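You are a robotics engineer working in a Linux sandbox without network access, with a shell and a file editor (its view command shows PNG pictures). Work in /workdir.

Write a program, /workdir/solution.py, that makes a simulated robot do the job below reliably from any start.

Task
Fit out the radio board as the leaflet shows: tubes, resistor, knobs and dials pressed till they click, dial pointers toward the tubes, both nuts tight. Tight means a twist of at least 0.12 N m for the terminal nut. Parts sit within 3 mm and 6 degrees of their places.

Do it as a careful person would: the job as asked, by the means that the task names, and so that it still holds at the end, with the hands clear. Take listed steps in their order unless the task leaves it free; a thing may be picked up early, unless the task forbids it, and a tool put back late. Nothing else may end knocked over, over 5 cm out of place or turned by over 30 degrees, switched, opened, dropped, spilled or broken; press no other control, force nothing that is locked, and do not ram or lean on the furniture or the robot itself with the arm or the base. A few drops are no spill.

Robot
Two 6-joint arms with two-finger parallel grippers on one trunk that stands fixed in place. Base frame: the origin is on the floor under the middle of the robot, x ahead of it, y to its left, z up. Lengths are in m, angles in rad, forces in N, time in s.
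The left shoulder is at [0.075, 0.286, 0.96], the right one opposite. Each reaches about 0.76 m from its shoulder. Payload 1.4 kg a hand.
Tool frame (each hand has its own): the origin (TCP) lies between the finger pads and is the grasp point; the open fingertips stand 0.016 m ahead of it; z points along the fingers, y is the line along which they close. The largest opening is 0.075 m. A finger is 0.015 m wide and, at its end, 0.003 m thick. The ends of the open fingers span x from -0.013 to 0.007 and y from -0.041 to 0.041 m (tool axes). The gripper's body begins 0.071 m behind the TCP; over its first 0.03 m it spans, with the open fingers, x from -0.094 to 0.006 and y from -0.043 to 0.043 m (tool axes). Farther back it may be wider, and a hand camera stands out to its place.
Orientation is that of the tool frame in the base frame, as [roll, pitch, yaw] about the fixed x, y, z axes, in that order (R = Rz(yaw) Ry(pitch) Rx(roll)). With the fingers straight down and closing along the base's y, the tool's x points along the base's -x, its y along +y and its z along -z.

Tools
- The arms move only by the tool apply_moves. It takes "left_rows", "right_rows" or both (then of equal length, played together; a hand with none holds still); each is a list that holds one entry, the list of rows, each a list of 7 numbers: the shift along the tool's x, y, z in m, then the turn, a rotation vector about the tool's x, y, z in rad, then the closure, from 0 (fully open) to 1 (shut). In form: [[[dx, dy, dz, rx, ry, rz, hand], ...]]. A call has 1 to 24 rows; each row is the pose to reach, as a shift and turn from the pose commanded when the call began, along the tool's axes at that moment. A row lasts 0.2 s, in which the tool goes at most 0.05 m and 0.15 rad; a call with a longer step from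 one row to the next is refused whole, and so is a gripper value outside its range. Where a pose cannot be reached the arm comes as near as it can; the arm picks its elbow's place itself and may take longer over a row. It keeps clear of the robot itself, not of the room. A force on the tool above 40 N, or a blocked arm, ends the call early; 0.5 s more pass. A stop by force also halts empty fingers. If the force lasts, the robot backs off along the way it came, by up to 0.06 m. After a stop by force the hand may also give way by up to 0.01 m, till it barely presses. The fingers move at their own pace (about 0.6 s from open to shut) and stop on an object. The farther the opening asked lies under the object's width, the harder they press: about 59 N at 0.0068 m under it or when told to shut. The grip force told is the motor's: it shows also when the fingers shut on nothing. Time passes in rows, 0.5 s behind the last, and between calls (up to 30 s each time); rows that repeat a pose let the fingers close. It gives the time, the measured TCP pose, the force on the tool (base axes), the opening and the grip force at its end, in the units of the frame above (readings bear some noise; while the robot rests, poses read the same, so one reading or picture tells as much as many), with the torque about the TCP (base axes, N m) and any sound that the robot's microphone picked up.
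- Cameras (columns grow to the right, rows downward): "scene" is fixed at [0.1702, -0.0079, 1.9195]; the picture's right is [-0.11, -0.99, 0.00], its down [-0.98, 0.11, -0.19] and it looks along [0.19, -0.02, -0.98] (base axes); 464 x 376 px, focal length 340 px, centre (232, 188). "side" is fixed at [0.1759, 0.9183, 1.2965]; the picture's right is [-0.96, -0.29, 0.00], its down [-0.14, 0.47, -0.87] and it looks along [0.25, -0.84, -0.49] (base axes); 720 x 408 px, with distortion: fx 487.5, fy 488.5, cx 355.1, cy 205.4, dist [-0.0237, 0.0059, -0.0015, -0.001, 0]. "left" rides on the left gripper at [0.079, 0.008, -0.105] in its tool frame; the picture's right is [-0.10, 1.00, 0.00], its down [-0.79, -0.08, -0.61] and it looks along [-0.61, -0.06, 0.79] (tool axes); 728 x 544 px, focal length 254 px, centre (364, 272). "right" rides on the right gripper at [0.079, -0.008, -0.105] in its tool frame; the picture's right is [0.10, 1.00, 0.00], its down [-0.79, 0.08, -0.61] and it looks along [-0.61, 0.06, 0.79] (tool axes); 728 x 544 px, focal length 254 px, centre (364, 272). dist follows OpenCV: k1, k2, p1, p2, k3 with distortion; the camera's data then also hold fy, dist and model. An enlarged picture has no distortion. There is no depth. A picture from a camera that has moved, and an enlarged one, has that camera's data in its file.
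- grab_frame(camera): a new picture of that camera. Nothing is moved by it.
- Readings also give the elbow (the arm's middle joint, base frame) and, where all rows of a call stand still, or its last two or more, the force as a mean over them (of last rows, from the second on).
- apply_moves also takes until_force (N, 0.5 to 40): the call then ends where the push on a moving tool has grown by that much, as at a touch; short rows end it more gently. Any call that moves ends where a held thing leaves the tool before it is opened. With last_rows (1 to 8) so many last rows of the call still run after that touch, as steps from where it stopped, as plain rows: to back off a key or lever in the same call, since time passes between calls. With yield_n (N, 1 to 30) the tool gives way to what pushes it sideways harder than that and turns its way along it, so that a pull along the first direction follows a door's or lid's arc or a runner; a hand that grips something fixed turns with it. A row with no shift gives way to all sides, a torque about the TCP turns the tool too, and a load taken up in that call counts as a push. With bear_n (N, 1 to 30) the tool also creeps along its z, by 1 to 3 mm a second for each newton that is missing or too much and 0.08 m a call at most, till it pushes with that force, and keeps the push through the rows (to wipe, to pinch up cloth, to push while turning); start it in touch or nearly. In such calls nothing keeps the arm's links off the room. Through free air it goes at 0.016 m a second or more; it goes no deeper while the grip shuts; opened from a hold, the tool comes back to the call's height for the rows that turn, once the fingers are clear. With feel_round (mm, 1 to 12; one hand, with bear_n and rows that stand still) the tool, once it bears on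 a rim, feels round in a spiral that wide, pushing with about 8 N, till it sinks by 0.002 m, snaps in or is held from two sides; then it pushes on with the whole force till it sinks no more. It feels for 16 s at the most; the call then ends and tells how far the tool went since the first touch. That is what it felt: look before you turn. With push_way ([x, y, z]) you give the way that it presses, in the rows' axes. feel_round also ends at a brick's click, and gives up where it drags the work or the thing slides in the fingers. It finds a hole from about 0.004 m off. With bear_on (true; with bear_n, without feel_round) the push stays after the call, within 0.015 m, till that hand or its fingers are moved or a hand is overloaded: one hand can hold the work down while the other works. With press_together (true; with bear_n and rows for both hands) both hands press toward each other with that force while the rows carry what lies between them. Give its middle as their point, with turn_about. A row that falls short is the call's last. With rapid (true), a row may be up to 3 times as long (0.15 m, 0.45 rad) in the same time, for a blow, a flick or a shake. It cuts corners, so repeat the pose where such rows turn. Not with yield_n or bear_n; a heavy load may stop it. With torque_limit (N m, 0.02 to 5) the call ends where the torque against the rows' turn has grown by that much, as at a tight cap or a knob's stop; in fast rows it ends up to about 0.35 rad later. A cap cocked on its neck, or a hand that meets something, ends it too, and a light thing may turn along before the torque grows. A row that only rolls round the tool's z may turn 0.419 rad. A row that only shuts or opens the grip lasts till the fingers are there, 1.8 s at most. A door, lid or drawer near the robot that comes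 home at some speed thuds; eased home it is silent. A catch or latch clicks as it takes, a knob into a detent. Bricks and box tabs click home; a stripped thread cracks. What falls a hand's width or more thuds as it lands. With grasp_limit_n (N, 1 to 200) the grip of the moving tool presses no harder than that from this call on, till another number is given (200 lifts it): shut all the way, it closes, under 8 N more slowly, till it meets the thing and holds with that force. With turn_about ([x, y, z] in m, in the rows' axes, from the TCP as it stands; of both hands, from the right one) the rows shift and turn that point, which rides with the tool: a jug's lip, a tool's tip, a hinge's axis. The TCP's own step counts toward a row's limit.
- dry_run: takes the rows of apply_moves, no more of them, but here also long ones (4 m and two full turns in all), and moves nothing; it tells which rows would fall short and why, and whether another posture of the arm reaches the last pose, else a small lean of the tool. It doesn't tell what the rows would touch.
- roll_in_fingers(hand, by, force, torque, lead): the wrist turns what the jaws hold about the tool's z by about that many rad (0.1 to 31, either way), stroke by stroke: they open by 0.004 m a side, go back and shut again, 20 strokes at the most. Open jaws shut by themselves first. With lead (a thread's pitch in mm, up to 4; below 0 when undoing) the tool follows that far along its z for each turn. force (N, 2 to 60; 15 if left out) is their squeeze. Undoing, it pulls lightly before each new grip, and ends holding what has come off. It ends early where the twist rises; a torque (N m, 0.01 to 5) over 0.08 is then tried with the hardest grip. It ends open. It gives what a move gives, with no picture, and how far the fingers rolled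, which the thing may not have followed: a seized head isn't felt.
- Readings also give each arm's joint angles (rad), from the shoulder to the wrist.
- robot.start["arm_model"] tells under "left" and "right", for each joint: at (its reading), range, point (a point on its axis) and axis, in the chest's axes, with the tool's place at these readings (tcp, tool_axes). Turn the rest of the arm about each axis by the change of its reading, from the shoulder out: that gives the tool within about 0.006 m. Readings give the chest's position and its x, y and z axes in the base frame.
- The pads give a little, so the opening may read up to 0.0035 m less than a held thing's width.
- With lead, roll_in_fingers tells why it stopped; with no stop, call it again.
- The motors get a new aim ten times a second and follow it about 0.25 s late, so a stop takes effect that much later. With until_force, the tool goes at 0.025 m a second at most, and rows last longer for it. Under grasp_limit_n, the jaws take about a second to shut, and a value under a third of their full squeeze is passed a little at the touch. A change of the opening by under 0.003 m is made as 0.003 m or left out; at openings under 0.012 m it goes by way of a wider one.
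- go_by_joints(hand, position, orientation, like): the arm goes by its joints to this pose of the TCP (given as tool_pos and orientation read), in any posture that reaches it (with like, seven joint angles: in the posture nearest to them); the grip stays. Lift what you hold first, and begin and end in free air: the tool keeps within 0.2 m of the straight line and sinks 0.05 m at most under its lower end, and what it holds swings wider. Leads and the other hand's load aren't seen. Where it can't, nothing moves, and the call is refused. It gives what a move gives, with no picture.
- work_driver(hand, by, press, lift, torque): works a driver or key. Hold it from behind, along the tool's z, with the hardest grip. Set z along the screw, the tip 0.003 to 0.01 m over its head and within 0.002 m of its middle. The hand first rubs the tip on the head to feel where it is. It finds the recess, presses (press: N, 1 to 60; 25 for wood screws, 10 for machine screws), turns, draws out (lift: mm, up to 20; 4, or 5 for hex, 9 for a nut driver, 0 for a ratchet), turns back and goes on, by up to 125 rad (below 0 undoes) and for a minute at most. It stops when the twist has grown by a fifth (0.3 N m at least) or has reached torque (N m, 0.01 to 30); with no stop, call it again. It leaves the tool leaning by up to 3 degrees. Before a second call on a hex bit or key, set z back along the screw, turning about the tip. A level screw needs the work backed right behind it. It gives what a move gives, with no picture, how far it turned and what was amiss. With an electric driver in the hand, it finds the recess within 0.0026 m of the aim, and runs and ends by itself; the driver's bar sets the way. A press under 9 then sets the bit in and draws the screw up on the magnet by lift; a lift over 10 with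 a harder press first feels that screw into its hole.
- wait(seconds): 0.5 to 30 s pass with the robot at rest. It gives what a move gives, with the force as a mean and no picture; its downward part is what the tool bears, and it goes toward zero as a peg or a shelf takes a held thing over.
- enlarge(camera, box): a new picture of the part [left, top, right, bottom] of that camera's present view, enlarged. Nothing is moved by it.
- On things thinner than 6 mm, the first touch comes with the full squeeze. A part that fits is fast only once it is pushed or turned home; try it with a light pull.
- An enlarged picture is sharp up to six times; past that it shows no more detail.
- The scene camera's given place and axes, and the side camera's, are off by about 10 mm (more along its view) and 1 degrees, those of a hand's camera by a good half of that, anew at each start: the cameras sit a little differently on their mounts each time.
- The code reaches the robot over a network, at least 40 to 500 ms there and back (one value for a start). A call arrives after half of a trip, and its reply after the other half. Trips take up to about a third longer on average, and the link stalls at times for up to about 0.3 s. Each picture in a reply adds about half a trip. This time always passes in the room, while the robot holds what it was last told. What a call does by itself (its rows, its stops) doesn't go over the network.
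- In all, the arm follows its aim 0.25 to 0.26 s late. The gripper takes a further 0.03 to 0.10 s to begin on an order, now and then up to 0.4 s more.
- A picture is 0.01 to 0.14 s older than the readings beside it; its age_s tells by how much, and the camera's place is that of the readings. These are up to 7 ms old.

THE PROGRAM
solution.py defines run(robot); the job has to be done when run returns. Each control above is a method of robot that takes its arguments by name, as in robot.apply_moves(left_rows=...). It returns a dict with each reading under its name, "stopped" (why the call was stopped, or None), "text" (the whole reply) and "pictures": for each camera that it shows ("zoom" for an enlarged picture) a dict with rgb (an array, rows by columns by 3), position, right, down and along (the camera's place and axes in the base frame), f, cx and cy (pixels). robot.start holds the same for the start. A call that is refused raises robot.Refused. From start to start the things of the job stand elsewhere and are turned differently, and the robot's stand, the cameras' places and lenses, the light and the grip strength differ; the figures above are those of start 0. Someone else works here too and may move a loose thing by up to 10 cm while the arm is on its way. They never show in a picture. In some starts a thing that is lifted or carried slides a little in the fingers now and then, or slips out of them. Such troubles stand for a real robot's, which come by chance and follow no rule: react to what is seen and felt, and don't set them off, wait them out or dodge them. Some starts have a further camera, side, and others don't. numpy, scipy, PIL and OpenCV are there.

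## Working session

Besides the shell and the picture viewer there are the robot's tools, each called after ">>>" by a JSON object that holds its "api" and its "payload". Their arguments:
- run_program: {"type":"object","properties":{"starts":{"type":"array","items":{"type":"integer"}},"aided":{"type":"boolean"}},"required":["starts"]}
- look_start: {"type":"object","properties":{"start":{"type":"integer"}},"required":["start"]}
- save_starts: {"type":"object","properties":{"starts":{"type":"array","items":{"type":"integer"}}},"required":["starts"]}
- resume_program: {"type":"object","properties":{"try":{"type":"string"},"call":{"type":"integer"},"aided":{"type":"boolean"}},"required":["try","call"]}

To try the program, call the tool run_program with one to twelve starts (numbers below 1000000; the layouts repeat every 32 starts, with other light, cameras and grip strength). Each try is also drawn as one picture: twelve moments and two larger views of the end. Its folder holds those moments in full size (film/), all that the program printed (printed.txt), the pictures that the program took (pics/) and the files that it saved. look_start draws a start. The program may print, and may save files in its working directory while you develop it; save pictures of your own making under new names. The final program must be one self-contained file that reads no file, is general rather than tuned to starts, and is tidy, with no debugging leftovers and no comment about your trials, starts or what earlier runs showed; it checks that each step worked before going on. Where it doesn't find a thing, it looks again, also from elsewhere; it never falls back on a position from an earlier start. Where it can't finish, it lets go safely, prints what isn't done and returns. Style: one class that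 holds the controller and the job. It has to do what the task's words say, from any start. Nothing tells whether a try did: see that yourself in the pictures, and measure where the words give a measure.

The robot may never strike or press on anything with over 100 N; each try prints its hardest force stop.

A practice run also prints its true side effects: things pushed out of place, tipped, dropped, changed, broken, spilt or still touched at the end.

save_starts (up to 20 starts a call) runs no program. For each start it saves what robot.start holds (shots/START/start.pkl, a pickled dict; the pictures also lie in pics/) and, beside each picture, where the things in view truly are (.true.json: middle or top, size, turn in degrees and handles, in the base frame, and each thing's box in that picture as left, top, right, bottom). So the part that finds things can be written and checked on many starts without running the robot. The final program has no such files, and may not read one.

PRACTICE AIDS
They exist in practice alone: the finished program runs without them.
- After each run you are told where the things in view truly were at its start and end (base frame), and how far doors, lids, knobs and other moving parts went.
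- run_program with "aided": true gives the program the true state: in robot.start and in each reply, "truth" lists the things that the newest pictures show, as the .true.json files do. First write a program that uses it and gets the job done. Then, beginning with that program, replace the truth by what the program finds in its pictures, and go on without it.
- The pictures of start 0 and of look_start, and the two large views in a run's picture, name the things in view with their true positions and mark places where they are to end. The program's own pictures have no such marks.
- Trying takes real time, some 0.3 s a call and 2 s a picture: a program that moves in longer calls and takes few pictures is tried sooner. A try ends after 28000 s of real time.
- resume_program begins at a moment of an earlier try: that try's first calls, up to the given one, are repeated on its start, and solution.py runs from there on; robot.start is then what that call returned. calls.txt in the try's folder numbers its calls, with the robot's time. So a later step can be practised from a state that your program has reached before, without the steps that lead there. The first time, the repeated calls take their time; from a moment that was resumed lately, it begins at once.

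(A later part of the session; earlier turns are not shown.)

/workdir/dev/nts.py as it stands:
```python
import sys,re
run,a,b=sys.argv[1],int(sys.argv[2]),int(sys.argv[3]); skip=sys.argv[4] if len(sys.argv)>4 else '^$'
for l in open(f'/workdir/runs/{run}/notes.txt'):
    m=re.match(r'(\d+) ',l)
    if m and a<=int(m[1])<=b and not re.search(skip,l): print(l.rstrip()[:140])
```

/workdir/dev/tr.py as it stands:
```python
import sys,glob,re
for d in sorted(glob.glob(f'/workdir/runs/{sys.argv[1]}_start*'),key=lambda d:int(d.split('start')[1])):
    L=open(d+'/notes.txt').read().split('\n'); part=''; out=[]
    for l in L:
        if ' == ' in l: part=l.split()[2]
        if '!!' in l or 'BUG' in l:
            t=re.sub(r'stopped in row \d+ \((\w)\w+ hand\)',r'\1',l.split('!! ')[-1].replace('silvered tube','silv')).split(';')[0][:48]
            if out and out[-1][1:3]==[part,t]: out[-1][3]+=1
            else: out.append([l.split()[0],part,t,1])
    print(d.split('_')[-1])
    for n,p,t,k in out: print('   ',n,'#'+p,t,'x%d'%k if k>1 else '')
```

>>> {"api": "run_program", "payload": {"starts": [64,67,69,70,71,72,75,77,79,80,81,82]}}

```text
start 64: the program ran to its end; ended at 1869 s after 1068 calls; force stops 0; side effects: none; picture: runs/031_start64/film.png
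truly, at the start (base frame, m): radio board middle [0.435, -0.05, 0.762], turned -90.0 degrees; green coil middle [0.608, -0.25, 0.768], turned -116.0 degrees; red coil middle [0.596, -0.031, 0.768], turned 5.0 degrees; blue coil middle [0.399, -0.43, 0.768], turned -20.0 degrees; copper shield can middle [0.334, 0.409, 0.773], turned -88.0 degrees; copper shield can middle [0.39, 0.277, 0.773], turned -152.0 degrees; silvered amplifier tube middle [0.594, 0.052, 0.758], turned -160.0 degrees; silvered amplifier tube middle [0.3, 0.214, 0.758], turned -92.0 degrees; silvered amplifier tube middle [0.46, 0.475, 0.758], turned 54.0 degrees; amber detector tube middle [0.666, 0.358, 0.758], turned 30.0 degrees; silvered amplifier tube middle [0.262, 0.037, 0.758], turned -97.0 degrees; tuning dial middle [0.605, -0.143, 0.752], turned 125.0 degrees; tuning dial middle [0.413, -0.508, 0.752], turned 104.0 degrees; rheostat knob middle [0.67, -0.329, 0.75], turned -115.0 degrees; rheostat knob middle [0.29, -0.475, 0.75], turned -32.0 degrees; terminal nut middle [0.725, -0.327, 0.746], turned -146.0 degrees
truly, at the end (base frame, m): radio board middle [0.435, -0.05, 0.762], turned -90.0 degrees; green coil middle [0.435, 0.055, 0.794], turned -90.0 degrees; red coil middle [0.435, -0.05, 0.794], turned -89.0 degrees; blue coil middle [0.435, -0.155, 0.794], turned 86.0 degrees; copper shield can middle [0.435, -0.155, 0.797], turned 176.0 degrees; copper shield can middle [0.434, 0.055, 0.797], turned 159.0 degrees; silvered amplifier tube middle [0.499, 0.09, 0.815], turned 96.0 degrees; silvered amplifier tube middle [0.499, 0.02, 0.815], turned -169.0 degrees; silvered amplifier tube middle [0.499, -0.19, 0.815], turned 146.0 degrees; amber detector tube middle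 [0.499, -0.12, 0.815], turned 138.0 degrees; silvered amplifier tube middle [0.499, -0.05, 0.815], turned -174.0 degrees; tuning dial middle [0.373, 0.0, 0.78], turned -89.0 degrees; tuning dial middle [0.373, -0.1, 0.78], turned -90.0 degrees; rheostat knob middle [0.365, 0.063, 0.778], turned -73.0 degrees; rheostat knob middle [0.365, -0.163, 0.778], turned 47.0 degrees; terminal nut middle [0.432, 0.118, 0.779], turned -138.0 degrees
not done [] troubles 1 bugs 0

start 67: the program ran to its end; ended at 1908 s after 1065 calls; force stops 0; side effects: none; picture: runs/031_start67/film.png
truly, at the start (base frame, m): radio board middle [0.387, 0.015, 0.762], turned -90.0 degrees; green coil middle [0.283, -0.442, 0.768], turned -1.0 degrees; red coil middle [0.499, -0.469, 0.768], turned -99.0 degrees; blue coil middle [0.344, -0.462, 0.768], turned -145.0 degrees; copper shield can middle [0.31, 0.321, 0.773], turned -17.0 degrees; copper shield can middle [0.237, 0.18, 0.773], turned 72.0 degrees; silvered amplifier tube middle [0.588, 0.403, 0.758], turned 22.0 degrees; silvered amplifier tube middle [0.463, 0.328, 0.79], turned -87.0 degrees; silvered amplifier tube middle [0.31, 0.465, 0.758], turned -47.0 degrees; amber detector tube middle [0.566, 0.159, 0.758], turned -54.0 degrees; silvered amplifier tube middle [0.201, 0.306, 0.757], turned -125.0 degrees; tuning dial middle [0.623, -0.29, 0.752], turned 54.0 degrees; tuning dial middle [0.398, -0.322, 0.752], turned -33.0 degrees; rheostat knob middle [0.431, -0.444, 0.75], turned 159.0 degrees; rheostat knob middle [0.634, -0.4, 0.75], turned -26.0 degrees; terminal nut middle [0.319, -0.296, 0.746], turned -52.0 degrees
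truly, at the end (base frame, m): radio board middle [0.387, 0.015, 0.762], turned -90.0 degrees; green coil middle [0.387, 0.12, 0.794], turned 90.0 degrees; red coil middle [0.388, 0.014, 0.794], turned -89.0 degrees; blue coil middle [0.388, -0.091, 0.794], turned -88.0 degrees; copper shield can middle [0.386, 0.119, 0.797], turned 147.0 degrees; copper shield can middle [0.389, -0.09, 0.797], turned 0.0 degrees; silvered amplifier tube middle [0.451, 0.085, 0.815], turned -173.0 degrees; silvered amplifier tube middle [0.451, 0.155, 0.815], turned -138.0 degrees; silvered amplifier tube middle [0.451, 0.015, 0.815], turned -156.0 degrees; amber detector tube middle [0.452, -0.055, 0.815], turned 131.0 degrees; silvered amplifier tube middle [0.452, -0.125, 0.815], turned 160.0 degrees; tuning dial middle [0.623, -0.29, 0.752], turned 54.0 degrees; tuning dial middle [0.398, -0.322, 0.752], turned -33.0 degrees; rheostat knob middle [0.431, -0.444, 0.75], turned 159.0 degrees; rheostat knob middle [0.634, -0.4, 0.75], turned -26.0 degrees; terminal nut middle [0.319, -0.296, 0.746], turned -52.0 degrees
not done [7, 9, 10, 11, 12, 13, 14, 15, 16] troubles 6 bugs 0

start 69: the program ran to its end; ended at 2050 s after 994 calls; force stops 0; side effects: none; picture: runs/031_start69/film.png
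truly, at the start (base frame, m): radio board middle [0.317, -0.054, 0.762], turned 97.0 degrees; green coil middle [0.387, -0.325, 0.768], turned 157.0 degrees; red coil middle [0.525, -0.147, 0.768], turned -118.0 degrees; blue coil middle [0.643, -0.279, 0.768], turned -104.0 degrees; copper shield can middle [0.249, 0.2, 0.773], turned 85.0 degrees; copper shield can middle [0.222, 0.408, 0.773], turned 107.0 degrees; silvered amplifier tube middle [0.431, 0.497, 0.758], turned 87.0 degrees; silvered amplifier tube middle [0.339, 0.382, 0.758], turned -94.0 degrees; silvered amplifier tube middle [0.651, 0.338, 0.758], turned 76.0 degrees; amber detector tube middle [0.564, 0.057, 0.758], turned 179.0 degrees; silvered amplifier tube middle [0.349, 0.264, 0.758], turned 50.0 degrees; tuning dial middle [0.313, -0.454, 0.752], turned 41.0 degrees; tuning dial middle [0.7, -0.353, 0.752], turned -177.0 degrees; rheostat knob middle [0.602, -0.216, 0.75], turned -71.0 degrees; rheostat knob middle [0.386, -0.493, 0.75], turned 146.0 degrees; terminal nut middle [0.325, -0.383, 0.746], turned 86.0 degrees
truly, at the end (base frame, m): radio board middle [0.317, -0.054, 0.762], turned 97.0 degrees; green coil middle [0.331, -0.158, 0.794], turned 97.0 degrees; red coil middle [0.317, -0.054, 0.794], turned -83.0 degrees; blue coil middle [0.643, -0.279, 0.768], turned -104.0 degrees; copper shield can middle [0.249, 0.2, 0.773], turned 85.0 degrees; copper shield can middle [0.222, 0.408, 0.773], turned 107.0 degrees; silvered amplifier tube middle [0.254, -0.062, 0.815], turned 40.0 degrees; silvered amplifier tube middle [0.263, -0.132, 0.815], turned 48.0 degrees; silvered amplifier tube middle [0.236, 0.077, 0.815], turned 58.0 degrees; amber detector tube middle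 [0.245, 0.007, 0.815], turned 36.0 degrees; silvered amplifier tube middle [0.272, -0.201, 0.815], turned 42.0 degrees; tuning dial middle [0.313, -0.454, 0.752], turned 41.0 degrees; tuning dial middle [0.7, -0.353, 0.752], turned -177.0 degrees; rheostat knob middle [0.602, -0.216, 0.75], turned -71.0 degrees; rheostat knob middle [0.386, -0.493, 0.75], turned 146.0 degrees; terminal nut middle [0.325, -0.383, 0.746], turned 86.0 degrees
not done [6, 7, 8, 9, 10, 11, 12, 13, 14, 15, 16] troubles 5 bugs 0

start 70: the program ran to its end; ended at 2181 s after 1046 calls; force stops 0; side effects: none; picture: runs/031_start70/film.png
truly, at the start (base frame, m): radio board middle [0.395, -0.006, 0.762], turned -91.0 degrees; green coil middle [0.547, -0.175, 0.768], turned 59.0 degrees; red coil middle [0.402, -0.286, 0.768], turned -97.0 degrees; blue coil middle [0.574, -0.333, 0.768], turned -7.0 degrees; copper shield can middle [0.231, 0.206, 0.773], turned 145.0 degrees; copper shield can middle [0.272, 0.329, 0.773], turned 158.0 degrees; silvered amplifier tube middle [0.353, 0.326, 0.758], turned -176.0 degrees; silvered amplifier tube middle [0.645, 0.331, 0.758], turned -44.0 degrees; silvered amplifier tube middle [0.572, 0.137, 0.758], turned 37.0 degrees; amber detector tube middle [0.24, 0.054, 0.758], turned -133.0 degrees; silvered amplifier tube middle [0.246, 0.446, 0.758], turned 17.0 degrees; tuning dial middle [0.641, -0.447, 0.752], turned 171.0 degrees; tuning dial middle [0.395, -0.46, 0.752], turned 165.0 degrees; rheostat knob middle [0.374, -0.364, 0.75], turned 82.0 degrees; rheostat knob middle [0.581, 0.025, 0.75], turned -71.0 degrees; terminal nut middle [0.219, -0.159, 0.746], turned 2.0 degrees
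truly, at the end (base frame, m): radio board middle [0.395, -0.006, 0.762], turned -91.0 degrees; green coil middle [0.396, 0.099, 0.794], turned 90.0 degrees; red coil middle [0.396, -0.006, 0.794], turned -91.0 degrees; blue coil middle [0.394, -0.111, 0.794], turned -88.0 degrees; copper shield can middle [0.393, -0.11, 0.797], turned -121.0 degrees; copper shield can middle [0.396, 0.1, 0.797], turned -136.0 degrees; silvered amplifier tube middle [0.46, 0.064, 0.815], turned -170.0 degrees; silvered amplifier tube middle [0.459, -0.006, 0.815], turned -162.0 degrees; silvered amplifier tube middle [0.461, 0.134, 0.815], turned -111.0 degrees; amber detector tube middle [0.458, -0.076, 0.815], turned -52.0 degrees; silvered amplifier tube middle [0.458, -0.146, 0.815], turned 173.0 degrees; tuning dial middle [0.333, -0.055, 0.78], turned -93.0 degrees; tuning dial middle [0.334, 0.045, 0.78], turned -95.0 degrees; rheostat knob middle [0.324, -0.118, 0.778], turned -130.0 degrees; rheostat knob middle [0.326, 0.108, 0.778], turned -80.0 degrees; terminal nut middle [0.331, 0.163, 0.779], turned -2.0 degrees
not done [] troubles 4 bugs 0

start 71: the program ran to its end; ended at 1587 s after 997 calls; force stops 0; side effects: none; picture: runs/031_start71/film.png
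truly, at the start (base frame, m): radio board middle [0.403, -0.031, 0.762], turned -90.0 degrees; green coil middle [0.395, -0.433, 0.768], turned 139.0 degrees; red coil middle [0.588, -0.289, 0.768], turned 86.0 degrees; blue coil middle [0.558, -0.217, 0.768], turned -129.0 degrees; copper shield can middle [0.34, 0.214, 0.773], turned -66.0 degrees; copper shield can middle [0.425, 0.437, 0.773], turned -137.0 degrees; silvered amplifier tube middle [0.212, 0.353, 0.758], turned 31.0 degrees; silvered amplifier tube middle [0.335, 0.288, 0.758], turned -68.0 degrees; silvered amplifier tube middle [0.555, 0.168, 0.758], turned 172.0 degrees; amber detector tube middle [0.212, 0.032, 0.758], turned -133.0 degrees; silvered amplifier tube middle [0.319, 0.384, 0.758], turned 82.0 degrees; tuning dial middle [0.246, -0.096, 0.752], turned 179.0 degrees; tuning dial middle [0.713, -0.344, 0.752], turned -74.0 degrees; rheostat knob middle [0.394, -0.366, 0.75], turned 111.0 degrees; rheostat knob middle [0.27, -0.491, 0.75], turned -20.0 degrees; terminal nut middle [0.677, -0.509, 0.746], turned 120.0 degrees
truly, at the end (base frame, m): radio board middle [0.403, -0.03, 0.762], turned -90.0 degrees; green coil middle [0.403, 0.075, 0.794], turned -89.0 degrees; red coil middle [0.403, -0.03, 0.794], turned 89.0 degrees; blue coil middle [0.402, -0.136, 0.794], turned 88.0 degrees; copper shield can middle [0.403, 0.074, 0.797], turned -111.0 degrees; copper shield can middle [0.401, -0.135, 0.797], turned -140.0 degrees; silvered amplifier tube middle [0.466, -0.171, 0.815], turned 156.0 degrees; silvered amplifier tube middle [0.467, 0.039, 0.815], turned 152.0 degrees; silvered amplifier tube middle [0.468, 0.109, 0.815], turned 111.0 degrees; amber detector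 tube middle [0.466, -0.101, 0.815], turned 127.0 degrees; silvered amplifier tube middle [0.467, -0.031, 0.815], turned 173.0 degrees; tuning dial middle [0.246, -0.096, 0.752], turned 179.0 degrees; tuning dial middle [0.341, 0.02, 0.78], turned -84.0 degrees; rheostat knob middle [0.333, 0.083, 0.778], turned -123.0 degrees; rheostat knob middle [0.332, -0.143, 0.778], turned 162.0 degrees; terminal nut middle [0.401, 0.138, 0.779], turned 160.0 degrees
not done [15, 16] troubles 7 bugs 0

start 72: the program ran to its end; ended at 2031 s after 1173 calls; force stops 0; side effects: none; picture: runs/031_start72/film.png
truly, at the start (base frame, m): radio board middle [0.485, 0.05, 0.762], turned -90.0 degrees; green coil middle [0.702, -0.219, 0.768], turned 13.0 degrees; red coil middle [0.669, 0.06, 0.768], turned -15.0 degrees; blue coil middle [0.711, -0.302, 0.768], turned 11.0 degrees; copper shield can middle [0.423, 0.292, 0.773], turned -119.0 degrees; copper shield can middle [0.419, 0.469, 0.773], turned 91.0 degrees; silvered amplifier tube middle [0.527, 0.576, 0.758], turned 20.0 degrees; silvered amplifier tube middle [0.632, 0.552, 0.758], turned -129.0 degrees; silvered amplifier tube middle [0.656, 0.227, 0.758], turned 32.0 degrees; amber detector tube middle [0.311, 0.205, 0.758], turned -105.0 degrees; silvered amplifier tube middle [0.732, 0.421, 0.758], turned -46.0 degrees; tuning dial middle [0.643, -0.075, 0.752], turned -81.0 degrees; tuning dial middle [0.453, -0.355, 0.752], turned -56.0 degrees; rheostat knob middle [0.43, -0.175, 0.75], turned -117.0 degrees; rheostat knob middle [0.342, -0.424, 0.75], turned 145.0 degrees; terminal nut middle [0.339, -0.327, 0.746], turned 88.0 degrees
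truly, at the end (base frame, m): radio board middle [0.485, 0.05, 0.762], turned -90.0 degrees; green coil middle [0.485, 0.155, 0.794], turned 87.0 degrees; red coil middle [0.485, 0.05, 0.794], turned 87.0 degrees; blue coil middle [0.484, -0.055, 0.794], turned 90.0 degrees; copper shield can middle [0.484, 0.155, 0.797], turned -64.0 degrees; copper shield can middle [0.485, -0.054, 0.797], turned 97.0 degrees; silvered amplifier tube middle [0.549, 0.05, 0.815], turned 168.0 degrees; silvered amplifier tube middle [0.549, 0.12, 0.815], turned -112.0 degrees; silvered amplifier tube middle [0.549, 0.19, 0.815], turned 75.0 degrees; amber detector tube middle [0.549, -0.02, 0.815], turned 174.0 degrees; silvered amplifier tube middle [0.549, -0.09, 0.815], turned 100.0 degrees; tuning dial middle [0.423, 0.1, 0.78], turned -104.0 degrees; tuning dial middle [0.423, 0.0, 0.78], turned -90.0 degrees; rheostat knob middle [0.415, 0.163, 0.778], turned -170.0 degrees; rheostat knob middle [0.415, -0.063, 0.778], turned -137.0 degrees; terminal nut middle [0.419, 0.218, 0.779], turned -149.0 degrees
not done [] troubles 2 bugs 0

start 75: the program ran to its end; ended at 2531 s after 1451 calls; force stops 1, the hardest at 40 N; side effects: none; picture: runs/031_start75/film.png
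truly, at the start (base frame, m): radio board middle [0.376, -0.024, 0.762], turned 91.0 degrees; green coil middle [0.437, -0.522, 0.768], turned 148.0 degrees; red coil middle [0.525, -0.256, 0.755], turned 2.0 degrees; blue coil middle [0.607, -0.49, 0.768], turned 59.0 degrees; copper shield can middle [0.418, 0.464, 0.773], turned 145.0 degrees; copper shield can middle [0.342, 0.242, 0.773], turned 53.0 degrees; silvered amplifier tube middle [0.539, 0.055, 0.758], turned -140.0 degrees; silvered amplifier tube middle [0.371, 0.392, 0.758], turned -62.0 degrees; silvered amplifier tube middle [0.234, 0.404, 0.758], turned 177.0 degrees; amber detector tube middle [0.664, 0.31, 0.758], turned 145.0 degrees; silvered amplifier tube middle [0.553, 0.188, 0.758], turned 24.0 degrees; tuning dial middle [0.548, -0.162, 0.752], turned 135.0 degrees; tuning dial middle [0.706, -0.365, 0.752], turned 17.0 degrees; rheostat knob middle [0.394, -0.275, 0.75], turned -153.0 degrees; rheostat knob middle [0.385, -0.422, 0.75], turned 177.0 degrees; terminal nut middle [0.428, -0.37, 0.746], turned 162.0 degrees
truly, at the end (base frame, m): radio board middle [0.375, -0.024, 0.762], turned 91.0 degrees; green coil middle [0.376, -0.128, 0.794], turned -89.0 degrees; red coil middle [0.375, -0.023, 0.794], turned 88.0 degrees; blue coil middle [0.373, 0.082, 0.794], turned -89.0 degrees; copper shield can middle [0.374, 0.081, 0.797], turned 65.0 degrees; copper shield can middle [0.378, -0.129, 0.797], turned 7.0 degrees; silvered amplifier tube middle [0.311, -0.025, 0.815], turned 42.0 degrees; silvered amplifier tube middle [0.312, -0.095, 0.815], turned 27.0 degrees; silvered amplifier tube middle [0.313, -0.165, 0.815], turned 105.0 degrees; amber detector tube middle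 [0.31, 0.045, 0.815], turned 23.0 degrees; silvered amplifier tube middle [0.309, 0.115, 0.815], turned 77.0 degrees; tuning dial middle [0.548, -0.162, 0.752], turned 135.0 degrees; tuning dial middle [0.706, -0.365, 0.752], turned 17.0 degrees; rheostat knob middle [0.394, -0.275, 0.75], turned -153.0 degrees; rheostat knob middle [0.385, -0.422, 0.75], turned 177.0 degrees; terminal nut middle [0.428, -0.37, 0.746], turned 162.0 degrees
not done [7, 9, 10, 11, 12, 13, 14, 15, 16] troubles 9 bugs 0

start 77: the program ran to its end; ended at 2793 s after 1434 calls; force stops 0; side effects: none; picture: runs/031_start77/film.png
truly, at the start (base frame, m): radio board middle [0.534, 0.033, 0.762], turned -89.0 degrees; green coil middle [0.487, -0.344, 0.768], turned -67.0 degrees; red coil middle [0.601, -0.411, 0.768], turned -176.0 degrees; blue coil middle [0.521, -0.2, 0.768], turned -21.0 degrees; copper shield can middle [0.393, 0.322, 0.773], turned 1.0 degrees; copper shield can middle [0.473, 0.398, 0.773], turned 70.0 degrees; silvered amplifier tube middle [0.607, 0.547, 0.758], turned -90.0 degrees; silvered amplifier tube middle [0.477, 0.518, 0.758], turned 12.0 degrees; silvered amplifier tube middle [0.699, 0.15, 0.758], turned 75.0 degrees; amber detector tube middle [0.493, 0.27, 0.758], turned 105.0 degrees; silvered amplifier tube middle [0.781, 0.39, 0.758], turned 55.0 degrees; tuning dial middle [0.366, 0.011, 0.752], turned 135.0 degrees; tuning dial middle [0.391, -0.353, 0.752], turned 58.0 degrees; rheostat knob middle [0.527, -0.289, 0.75], turned 105.0 degrees; rheostat knob middle [0.476, -0.399, 0.75], turned 104.0 degrees; terminal nut middle [0.426, -0.454, 0.746], turned -42.0 degrees
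truly, at the end (base frame, m): radio board middle [0.533, 0.033, 0.762], turned -89.0 degrees; green coil middle [0.531, 0.138, 0.794], turned -84.0 degrees; red coil middle [0.534, 0.034, 0.794], turned -88.0 degrees; blue coil middle [0.536, -0.071, 0.794], turned -90.0 degrees; copper shield can middle [0.535, -0.071, 0.797], turned 52.0 degrees; copper shield can middle [0.53, 0.138, 0.797], turned 67.0 degrees; silvered amplifier tube middle [0.596, 0.105, 0.815], turned -142.0 degrees; silvered amplifier tube middle [0.601, -0.105, 0.815], turned 176.0 degrees; silvered amplifier tube middle [0.594, 0.175, 0.815], turned -146.0 degrees; amber detector tube middle [0.599, -0.035, 0.815], turned 171.0 degrees; silvered amplifier tube middle [0.597, 0.035, 0.815], turned -30.0 degrees; tuning dial middle [0.366, 0.011, 0.752], turned 135.0 degrees; tuning dial middle [0.548, -0.219, 0.752], turned -156.0 degrees; rheostat knob middle [0.527, -0.289, 0.75], turned 105.0 degrees; rheostat knob middle [0.39, -0.07, 0.75], turned 145.0 degrees; terminal nut middle [0.463, 0.2, 0.779], turned 83.0 degrees
not done [13, 14, 15, 16] troubles 4 bugs 0

start 79: the program ran to its end; ended at 877 s after 545 calls; force stops 0; side effects: radio leak is still touched; picture: runs/031_start79/film.png
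truly, at the start (base frame, m): radio board middle [0.385, -0.15, 0.762], turned -90.0 degrees; green coil middle [0.624, -0.573, 0.768], turned 64.0 degrees; red coil middle [0.577, -0.238, 0.768], turned 159.0 degrees; blue coil middle [0.601, -0.432, 0.768], turned -132.0 degrees; copper shield can middle [0.355, 0.125, 0.773], turned -98.0 degrees; copper shield can middle [0.239, 0.027, 0.773], turned 124.0 degrees; silvered amplifier tube middle [0.283, 0.22, 0.758], turned -179.0 degrees; silvered amplifier tube middle [0.527, 0.342, 0.758], turned -158.0 degrees; silvered amplifier tube middle [0.602, 0.108, 0.758], turned -63.0 degrees; amber detector tube middle [0.528, -0.085, 0.758], turned -172.0 degrees; silvered amplifier tube middle [0.669, 0.198, 0.758], turned -22.0 degrees; tuning dial middle [0.354, -0.442, 0.752], turned 103.0 degrees; tuning dial middle [0.556, -0.312, 0.752], turned -112.0 degrees; rheostat knob middle [0.431, -0.597, 0.75], turned 165.0 degrees; rheostat knob middle [0.263, -0.38, 0.75], turned -16.0 degrees; terminal nut middle [0.338, -0.532, 0.746], turned -117.0 degrees
truly, at the end (base frame, m): radio board middle [0.385, -0.15, 0.762], turned -90.0 degrees; green coil middle [0.386, -0.045, 0.794], turned 90.0 degrees; red coil middle [0.385, -0.15, 0.794], turned 87.0 degrees; copper shield can middle [0.385, -0.044, 0.797], turned -23.0 degrees; copper shield can middle [0.384, -0.254, 0.797], turned 23.0 degrees; silvered amplifier tube middle [0.449, -0.15, 0.815], turned 174.0 degrees; silvered amplifier tube middle [0.449, -0.01, 0.815], turned 90.0 degrees; silvered amplifier tube middle [0.449, -0.08, 0.815], turned -175.0 degrees; amber detector tube middle [0.448, -0.22, 0.815], turned 164.0 degrees; silvered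 amplifier tube middle [0.448, -0.29, 0.815], turned 102.0 degrees; tuning dial middle [0.354, -0.442, 0.752], turned 103.0 degrees; tuning dial middle [0.556, -0.312, 0.752], turned -112.0 degrees; rheostat knob middle [0.431, -0.597, 0.75], turned 165.0 degrees; rheostat knob middle [0.263, -0.38, 0.75], turned -16.0 degrees; terminal nut middle [0.338, -0.532, 0.746], turned -117.0 degrees; terminal nut middle [0.236, -0.629, 0.746], turned -133.0 degrees
not done [10, 11, 12, 13, 14, 15, 16] troubles 8 bugs 0

start 80: the program ran to its end; ended at 1994 s after 1066 calls; force stops 0; side effects: none; picture: runs/031_start80/film.png
truly, at the start (base frame, m): radio board middle [0.311, 0.008, 0.762], turned -92.0 degrees; green coil middle [0.438, -0.429, 0.768], turned 159.0 degrees; red coil middle [0.511, -0.018, 0.768], turned 98.0 degrees; blue coil middle [0.35, -0.23, 0.768], turned -153.0 degrees; copper shield can middle [0.584, 0.454, 0.773], turned 16.0 degrees; copper shield can middle [0.333, 0.341, 0.773], turned 22.0 degrees; silvered amplifier tube middle [0.523, 0.094, 0.758], turned -120.0 degrees; silvered amplifier tube middle [0.534, 0.199, 0.758], turned 77.0 degrees; silvered amplifier tube middle [0.329, 0.5, 0.758], turned 155.0 degrees; amber detector tube middle [0.612, 0.271, 0.758], turned -33.0 degrees; silvered amplifier tube middle [0.242, 0.286, 0.758], turned -176.0 degrees; tuning dial middle [0.311, -0.322, 0.752], turned -94.0 degrees; tuning dial middle [0.417, -0.329, 0.752], turned -149.0 degrees; rheostat knob middle [0.372, -0.496, 0.75], turned 150.0 degrees; rheostat knob middle [0.454, -0.15, 0.75], turned -70.0 degrees; terminal nut middle [0.274, -0.433, 0.746], turned -121.0 degrees
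truly, at the end (base frame, m): radio board middle [0.311, 0.008, 0.762], turned -92.0 degrees; green coil middle [0.315, 0.113, 0.794], turned -97.0 degrees; red coil middle [0.311, 0.009, 0.794], turned 91.0 degrees; blue coil middle [0.307, -0.096, 0.794], turned -92.0 degrees; copper shield can middle [0.584, 0.454, 0.773], turned 16.0 degrees; copper shield can middle [0.314, 0.112, 0.797], turned -118.0 degrees; silvered amplifier tube middle [0.377, 0.076, 0.815], turned -154.0 degrees; silvered amplifier tube middle [0.38, 0.146, 0.815], turned -175.0 degrees; silvered amplifier tube middle [0.37, -0.134, 0.815], turned 43.0 degrees; amber detector tube middle [0.372, -0.064, 0.815], turned -175.0 degrees; silvered amplifier tube middle [0.375, 0.006, 0.815], turned -151.0 degrees; tuning dial middle [0.311, -0.322, 0.752], turned -94.0 degrees; tuning dial middle [0.417, -0.329, 0.752], turned -149.0 degrees; rheostat knob middle [0.372, -0.496, 0.75], turned 150.0 degrees; rheostat knob middle [0.454, -0.15, 0.75], turned -70.0 degrees; terminal nut middle [0.274, -0.433, 0.746], turned -121.0 degrees
not done [5, 8, 9, 10, 11, 12, 13, 14, 15, 16] troubles 6 bugs 0

start 81: the program ran to its end; ended at 2083 s after 1070 calls; force stops 0; side effects: none; picture: runs/031_start81/film.png
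truly, at the start (base frame, m): radio board middle [0.385, 0.05, 0.762], turned -90.0 degrees; green coil middle [0.333, -0.388, 0.768], turned -134.0 degrees; red coil middle [0.393, -0.379, 0.768], turned -38.0 degrees; blue coil middle [0.569, -0.098, 0.768], turned 78.0 degrees; copper shield can middle [0.343, 0.401, 0.773], turned 74.0 degrees; copper shield can middle [0.225, 0.178, 0.773], turned -45.0 degrees; silvered amplifier tube middle [0.423, 0.588, 0.758], turned -90.0 degrees; silvered amplifier tube middle [0.637, 0.347, 0.758], turned -61.0 degrees; silvered amplifier tube middle [0.572, 0.091, 0.758], turned -50.0 degrees; amber detector tube middle [0.25, 0.36, 0.758], turned 36.0 degrees; silvered amplifier tube middle [0.563, 0.213, 0.758], turned -90.0 degrees; tuning dial middle [0.546, -0.023, 0.752], turned 88.0 degrees; tuning dial middle [0.249, -0.43, 0.752], turned -25.0 degrees; rheostat knob middle [0.218, -0.076, 0.75], turned 4.0 degrees; rheostat knob middle [0.359, -0.196, 0.75], turned 73.0 degrees; terminal nut middle [0.427, -0.299, 0.746], turned -64.0 degrees
truly, at the end (base frame, m): radio board middle [0.385, 0.05, 0.762], turned -90.0 degrees; green coil middle [0.385, 0.154, 0.794], turned -91.0 degrees; red coil middle [0.393, -0.379, 0.768], turned -38.0 degrees; blue coil middle [0.569, -0.098, 0.768], turned 78.0 degrees; copper shield can middle [0.341, 0.4, 0.773], turned 75.0 degrees; copper shield can middle [0.225, 0.178, 0.773], turned -45.0 degrees; silvered amplifier tube middle [0.449, 0.05, 0.815], turned -166.0 degrees; silvered amplifier tube middle [0.449, -0.09, 0.815], turned -169.0 degrees; silvered amplifier tube middle [0.449, 0.19, 0.815], turned 88.0 degrees; amber detector tube middle [0.449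, -0.02, 0.815], turned 162.0 degrees; silvered amplifier tube middle [0.449, 0.12, 0.815], turned -154.0 degrees; tuning dial middle [0.546, -0.023, 0.752], turned 88.0 degrees; tuning dial middle [0.249, -0.43, 0.752], turned -25.0 degrees; rheostat knob middle [0.218, -0.076, 0.75], turned 4.0 degrees; rheostat knob middle [0.359, -0.196, 0.75], turned 73.0 degrees; terminal nut middle [0.427, -0.299, 0.746], turned -64.0 degrees
not done [5, 6, 7, 8, 9, 10, 11, 12, 13, 14, 15, 16] troubles 7 bugs 0

start 82: the program ran to its end; ended at 1987 s after 1142 calls; force stops 0; side effects: none; picture: runs/031_start82/film.png
truly, at the start (base frame, m): radio board middle [0.435, 0.0, 0.762], turned -90.0 degrees; green coil middle [0.395, -0.317, 0.768], turned -112.0 degrees; red coil middle [0.465, -0.302, 0.768], turned -9.0 degrees; blue coil middle [0.635, -0.161, 0.768], turned 110.0 degrees; copper shield can middle [0.293, -0.019, 0.773], turned 7.0 degrees; copper shield can middle [0.294, 0.405, 0.773], turned 58.0 degrees; silvered amplifier tube middle [0.622, 0.172, 0.758], turned -6.0 degrees; silvered amplifier tube middle [0.688, 0.356, 0.758], turned 175.0 degrees; silvered amplifier tube middle [0.387, 0.264, 0.758], turned -129.0 degrees; amber detector tube middle [0.28, 0.168, 0.758], turned 31.0 degrees; silvered amplifier tube middle [0.508, 0.508, 0.758], turned -71.0 degrees; tuning dial middle [0.642, -0.374, 0.752], turned -5.0 degrees; tuning dial middle [0.29, -0.397, 0.752], turned 165.0 degrees; rheostat knob middle [0.289, -0.139, 0.75], turned -145.0 degrees; rheostat knob middle [0.454, -0.243, 0.75], turned -38.0 degrees; terminal nut middle [0.469, -0.427, 0.746], turned 93.0 degrees
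truly, at the end (base frame, m): radio board middle [0.435, 0.0, 0.762], turned -90.0 degrees; green coil middle [0.435, 0.105, 0.794], turned 90.0 degrees; red coil middle [0.435, 0.0, 0.794], turned -92.0 degrees; blue coil middle [0.435, -0.105, 0.794], turned 89.0 degrees; copper shield can middle [0.434, 0.105, 0.797], turned -86.0 degrees; copper shield can middle [0.434, -0.104, 0.797], turned -32.0 degrees; silvered amplifier tube middle [0.499, 0.14, 0.815], turned 93.0 degrees; silvered amplifier tube middle [0.499, 0.0, 0.815], turned -143.0 degrees; silvered amplifier tube middle [0.499, 0.07, 0.815], turned 159.0 degrees; amber detector tube middle [0.499, -0.07, 0.815], turned 163.0 degrees; silvered amplifier tube middle [0.499, -0.14, 0.815], turned 166.0 degrees; tuning dial middle [0.373, 0.05, 0.78], turned -90.0 degrees; tuning dial middle [0.373, -0.05, 0.78], turned -89.0 degrees; rheostat knob middle [0.365, -0.113, 0.778], turned -99.0 degrees; rheostat knob middle [0.365, 0.113, 0.778], turned -72.0 degrees; terminal nut middle [0.432, 0.168, 0.779], turned -164.0 degrees
not done [] troubles 3 bugs 0
```

```bash
cd /workdir && python dev/tr.py 031
```

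```text
start64
    394 #5 green coil: it does not go into its place 
    1068 #17 The radio is fitted out. 
start67
    562 #9 can: it does not sit right 
    733 #9 can: it is not to be found 
    740 #9 blue coil: it has left its place 
    845 #9 can: it is not to be found x3
    1065 #9 Not done: blue coil, can, resistor, nut, nut, kn 
start69
    355 #6 red coil: it does not sit right 
    512 #6 red coil: it is not to be found x4
    994 #6 Not done: red coil, blue coil, can, can, resisto 
start70
    253 #4 amber tube: l: the held thing left the tool 
    549 #10 resistor: it does not click 
    594 #10 resistor: it is out of reach 
    772 #12 nut: it is no longer where it was 
    1046 #17 The radio is fitted out. 
start71
    985 #15 dial: the arm falls short x4
    993 #15 Drawing back: the arm falls short x3
    997 #15 Not done: dial, dial 
start72
    628 #10 resistor: it does not click 
    1010 #15 dial: the way leads out of reach 
    1173 #17 The radio is fitted out. 
start75
    390 #4 amber tube: it does not show in the fingers x2
    550 #6 red coil: it is no longer where it was 
    868 #9 can: it does not sit right 
    1058 #9 can: it is not to be found 
    1065 #9 blue coil: it has left its place 
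    1194 #9 can: it is not to be found x3
    1451 #9 Not done: blue coil, can, resistor, nut, nut, kn 
start77
    435 #3 silv: it does not go into its place 
    830 #9 can: it does not go into its place 
    845 #9 blue coil: it has left its place 
    1215 #12 nut: it is out of reach 
    1433 #12 CAP 
start79
    282 #6 red coil: it is no longer where it was 
    545 #10 resistor: there is no room to put it down x4
    545 #10 Drawing back: there is no room to put it down x3
    545 #10 Not done: resistor, nut, nut, knob, knob, dial,  
start80
    459 #8 can: it does not sit right 
    659 #8 can: it is not to be found 
    664 #8 green coil: it has left its place 
    833 #8 can: it is not to be found x3
    1066 #8 Not done: green coil, can, can, resistor, nut, n 
start81
    301 #3 silv: it has shifted in the fingers 
    303 #3 silv: it does not show in the fingers 
    509 #5 green coil: the arm falls short 
    661 #5 green coil: it is not to be found x4
    1070 #5 Not done: green coil, red coil, blue coil, can,  
start82
    212 #3 silv: it is no longer where it was 
    311 #5 green coil: it is no longer where it was 
    521 #6 red coil: it does not go into its place 
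    1142 #17 The radio is fitted out. 
```

```bash
cd /workdir && python dev/nts.py 031_start67 535 580; echo ----; python dev/nts.py 031_start75 845 880;  echo ----; python dev/nts.py 031_start80 440 470; echo ---; python dev/nts.py 031_start69 335 365
```

```text
537   see 0.89 45.00 [-0.1 2.3 1.3] [0.0 0.0 0.0]
539   see 0.90 15.00 [-0.5 2.3 -1.9] [0.0 0.9 0.0]
541   see 0.91 0.00 [-1.5 -0.7 -0.9] [0.0 2.1 0.0]
543   see 0.90 0.00 [0.4 -2.0 0.1] [-0.9 1.7 -0.3]
544 gripped 47.70
546   held [0.5 0.3 0.3 -0.1 -0.2 -0.0] (0.91 0.91) 0
546 destination 0.50
546 insert lean 3 to 29 cam -3 tilt -0
549   held [0.5 0.1 0.2 -0.3 -0.2 -0.0] (0.93 0.93) 0
549   board [-0.4 2.3 1.3 0.2 -0.1 0.2] 0.70 125.02
549  align [-1.3 -4.2 -5.5] [0.5 -0.8 0.0]
551   held [0.5 0.1 0.3 -0.3 -0.2 -0.0] (0.92 0.92) 0
551   board [-0.7 2.1 1.3 0.2 -0.1 0.1] 0.70 123.88
551  align [-0.5 1.0 1.7] [0.2 0.3 -0.0]
554   held [0.5 0.2 0.3 -0.3 -0.2 -0.0] (0.94 0.94) 0
554   board [-0.7 1.9 1.4 0.1 -0.1 0.0] 0.73 91.92
554  align [-0.6 0.7 0.5] [-0.1 0.3 0.0]
556   held [0.5 0.2 0.3 -0.2 -0.3 -0.0] (0.93 0.93) 0
556   board [-0.6 2.0 1.1 0.1 -0.1 0.0] 0.73 77.26
556  probe [-0.2 0.3 1.1] (-2.40 3.50 1.80) (None None)
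560   board [0.8 0.6 1.8 0.2 -0.0 -0.2] 0.72 85.41
560 seated [-0.1 0.2 -4.7 0.5 0.3 -0.0] 0.88
562   board [-1.0 1.1 0.8 -0.2 -0.1 0.2] 0.65 57.40
562 seated [1.5 0.1 -3.1 0.7 0.7 -0.0] 0.85
562 !! can: it does not sit right
565   board [0.3 -0.6 0.3 0.6 0.0 0.1] 0.66 114.88
565 seated [1.6 -0.7 2.3 -0.0 0.3 -0.5] 0.85
567   board [1.9 1.0 0.7 0.1 0.0 -0.4] 0.65 62.45
567 seated [-0.5 0.5 -2.6 0.2 -0.3 0.0] 0.89
569 watch ()
569 arrivals ([412.5 -102.5 740.0] [365.0 -67.5 740.0] [200.0 222.5 740.0])
577 identify [412.5 -102.5 740.0] 0.39 ([410.6 -126.9 807.8] 10.12)
----
845   see 0.96 45.00 [-0.4 1.3 -0.1] [0.0 2.8 0.0]
847   see 0.94 15.00 [-2.2 0.4 1.3] [0.0 3.8 0.0]
849   see 0.94 0.00 [-1.6 -0.7 -0.4] [0.0 3.8 0.0]
851   see 0.94 0.00 [0.8 1.2 0.2] [-0.9 3.4 -0.1]
852 gripped 47.30
854   held [-0.2 0.2 -0.3 0.2 0.3 -0.0] (0.96 0.96) 0
854 destination 0.13
854 insert lean 6 to -8 cam 6 tilt -0
857   held [-0.1 0.3 -0.6 0.2 0.2 -0.0] (0.95 0.96) 0
857   board [0.4 -0.9 0.1 0.0 0.1 -0.1] 0.59 121.23
857  align [0.2 -0.7 -1.0] [-0.2 -0.2 -0.0]
860   held [-0.1 0.3 -0.5 0.3 0.2 -0.0] (0.98 0.98) 0
860   board [0.3 -0.8 0.3 -0.0 0.0 -0.0] 0.76 67.53
860  align [0.2 -0.8 -2.2] [-0.2 -0.2 -0.0]
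862   held [-0.1 0.3 -0.6 0.2 0.2 -0.0] (0.96 0.96) 0
862   board [0.1 -0.4 0.6 0.1 -0.0 -0.1] 0.79 57.62
862  probe [0.0 -1.2 0.1] (-0.70 -0.20 0.60) (None None)
866   board [-0.8 0.8 0.6 -0.1 -0.1 -0.3] 0.67 77.24
866 seated [0.4 2.2 -4.2 -0.5 0.1 0.0] 0.96
868   board [1.4 -1.2 0.8 0.0 -0.1 -0.1] 0.72 151.57
868 seated [1.4 0.9 -2.7 0.2 0.8 -0.0] 0.85
868 !! can: it does not sit right
871   board [-0.0 -0.2 0.5 0.1 0.0 -0.4] 0.73 159.64
871 seated [-1.8 0.2 2.1 0.1 -0.8 -0.2] 0.83
873   board [-0.1 1.3 1.0 -0.0 0.1 -0.0] 0.73 50.97
873 seated [1.4 -1.0 -3.5 0.4 0.1 -0.0] 0.87
875 watch ()
875 arrivals ([347.5 57.5 740.0] [357.5 115.0 740.0] [415.0 460.0 740.0])
----
440   held [-0.2 0.0 0.6 0.0 0.0 -0.0] (0.93 0.93) 0
440 destination 0.37
440 insert lean 3 to -140 cam 3 tilt -0
444   held [-0.1 -0.1 0.4 -0.0 -0.0 -0.0] (0.81 0.81) 0
444   board [-0.2 0.5 -0.4 0.2 0.1 -0.0] 0.58 123.85
444  align [-0.6 -2.5 -2.6] [0.6 0.3 -0.0]
446   held [-0.0 -0.0 0.4 0.0 -0.1 0.0] (0.82 0.82) 0
446   board [-0.4 0.9 -0.3 0.2 0.1 0.1] 0.59 126.96
446  align [0.2 -0.0 -0.6] [0.1 0.2 -0.0]
449   held [0.2 -0.1 -0.1 -0.1 -0.1 -0.0] (0.86 0.86) 0
449   board [-0.1 0.6 -0.7 0.1 0.2 -0.0] 0.52 66.04
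449  align [-1.2 -0.7 -0.1] [-0.2 0.1 0.0]
451   held [0.2 -0.1 -0.1 -0.1 -0.0 -0.0] (0.86 0.86) 0
451   board [-0.1 0.6 -0.6 0.1 0.3 -0.1] 0.52 65.80
451  align [0.7 -0.0 -0.2] [0.1 -0.2 0.0]
453   held [0.1 -0.1 -0.0 -0.1 -0.1 -0.0] (0.85 0.85) 0
453   board [-0.4 0.3 -0.3 -0.0 0.2 -0.0] 0.53 57.34
453  probe [0.5 -0.1 -0.7] (-1.20 0.60 0.60) (None None)
457   board [-0.7 0.7 -0.5 -0.1 0.2 -0.1] 0.55 91.69
457 seated [1.9 -0.3 -4.3 0.2 0.6 -0.0] 0.83
459   board [-1.0 1.0 0.3 0.1 0.3 0.1] 0.61 141.70
459 seated [1.8 1.2 -2.4 -0.5 0.1 0.0] 0.80
459 !! can: it does not sit right
462   board [-1.2 -1.1 0.4 -0.0 0.1 0.2] 0.59 146.14
462 seated [0.9 -0.6 2.1 0.0 0.5 0.6] 0.86
465   board [0.8 -0.6 0.4 0.1 -0.3 -0.1] 0.67 88.63
465 seated [1.3 -0.4 1.1 0.0 0.0 -0.3] 0.84
467 watch ()
467 arrivals ([340.0 120.0 740.0] [282.5 110.0 740.0] [332.5 305.0 740.0])
---
339   held [-0.4 0.3 -0.3 -0.1 -0.1 0.0] (0.92 0.92) 0
339   board [-0.5 0.4 0.6 -0.2 -0.1 -0.0] 0.69 141.28
339  align [0.3 1.7 -3.5] [-0.5 -0.0 -0.0]
341   held [-0.5 0.3 -0.3 -0.1 -0.0 0.0] (0.92 0.92) 0
341   board [-0.7 0.1 0.8 -0.2 -0.1 -0.0] 0.69 157.00
341  align [-0.2 1.3 -1.1] [0.0 0.1 -0.0]
343   held [-0.4 0.4 -0.2 -0.1 -0.1 0.0] (0.93 0.93) 0
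343   board [-0.4 0.6 0.6 -0.2 -0.1 0.0] 0.71 165.91
343  align [0.2 -1.0 2.3] [0.1 0.0 0.2]
345   held [-0.5 0.3 -0.3 -0.1 -0.0 0.0] (0.92 0.92) 0
345   board [-0.5 0.5 0.6 -0.2 -0.1 0.1] 0.70 159.18
345  align [-0.2 0.7 0.2] [0.1 -0.0 -0.2]
348   held [-0.4 0.4 -0.2 -0.0 -0.1 0.0] (0.84 0.84) 0
348   board [-1.1 0.9 0.3 -0.1 -0.0 -0.1] 0.70 139.45
348  probe [-0.2 2.0 3.0] (-3.90 -4.10 1.00) (None None)
353   board [-0.3 0.3 1.0 0.0 -0.1 0.0] 0.73 120.06
353 seated [-0.2 1.4 3.1 -0.6 0.1 -0.0] 0.82
355   board [-0.9 -1.2 0.9 0.1 -0.0 -0.1] 0.67 191.99
355 seated [-2.1 -0.3 2.3 -0.1 -0.7 -0.4] 0.84
355 !! red coil: it does not sit right
358   board [0.2 0.8 0.7 0.0 0.1 0.1] 0.59 81.58
358 seated [-1.0 1.0 0.9 -0.2 -0.3 -0.5] 0.81
360 watch ()
360 arrivals ([312.5 -55.0 740.0] [532.5 -135.0 740.0] [532.5 -200.0 740.0])
```

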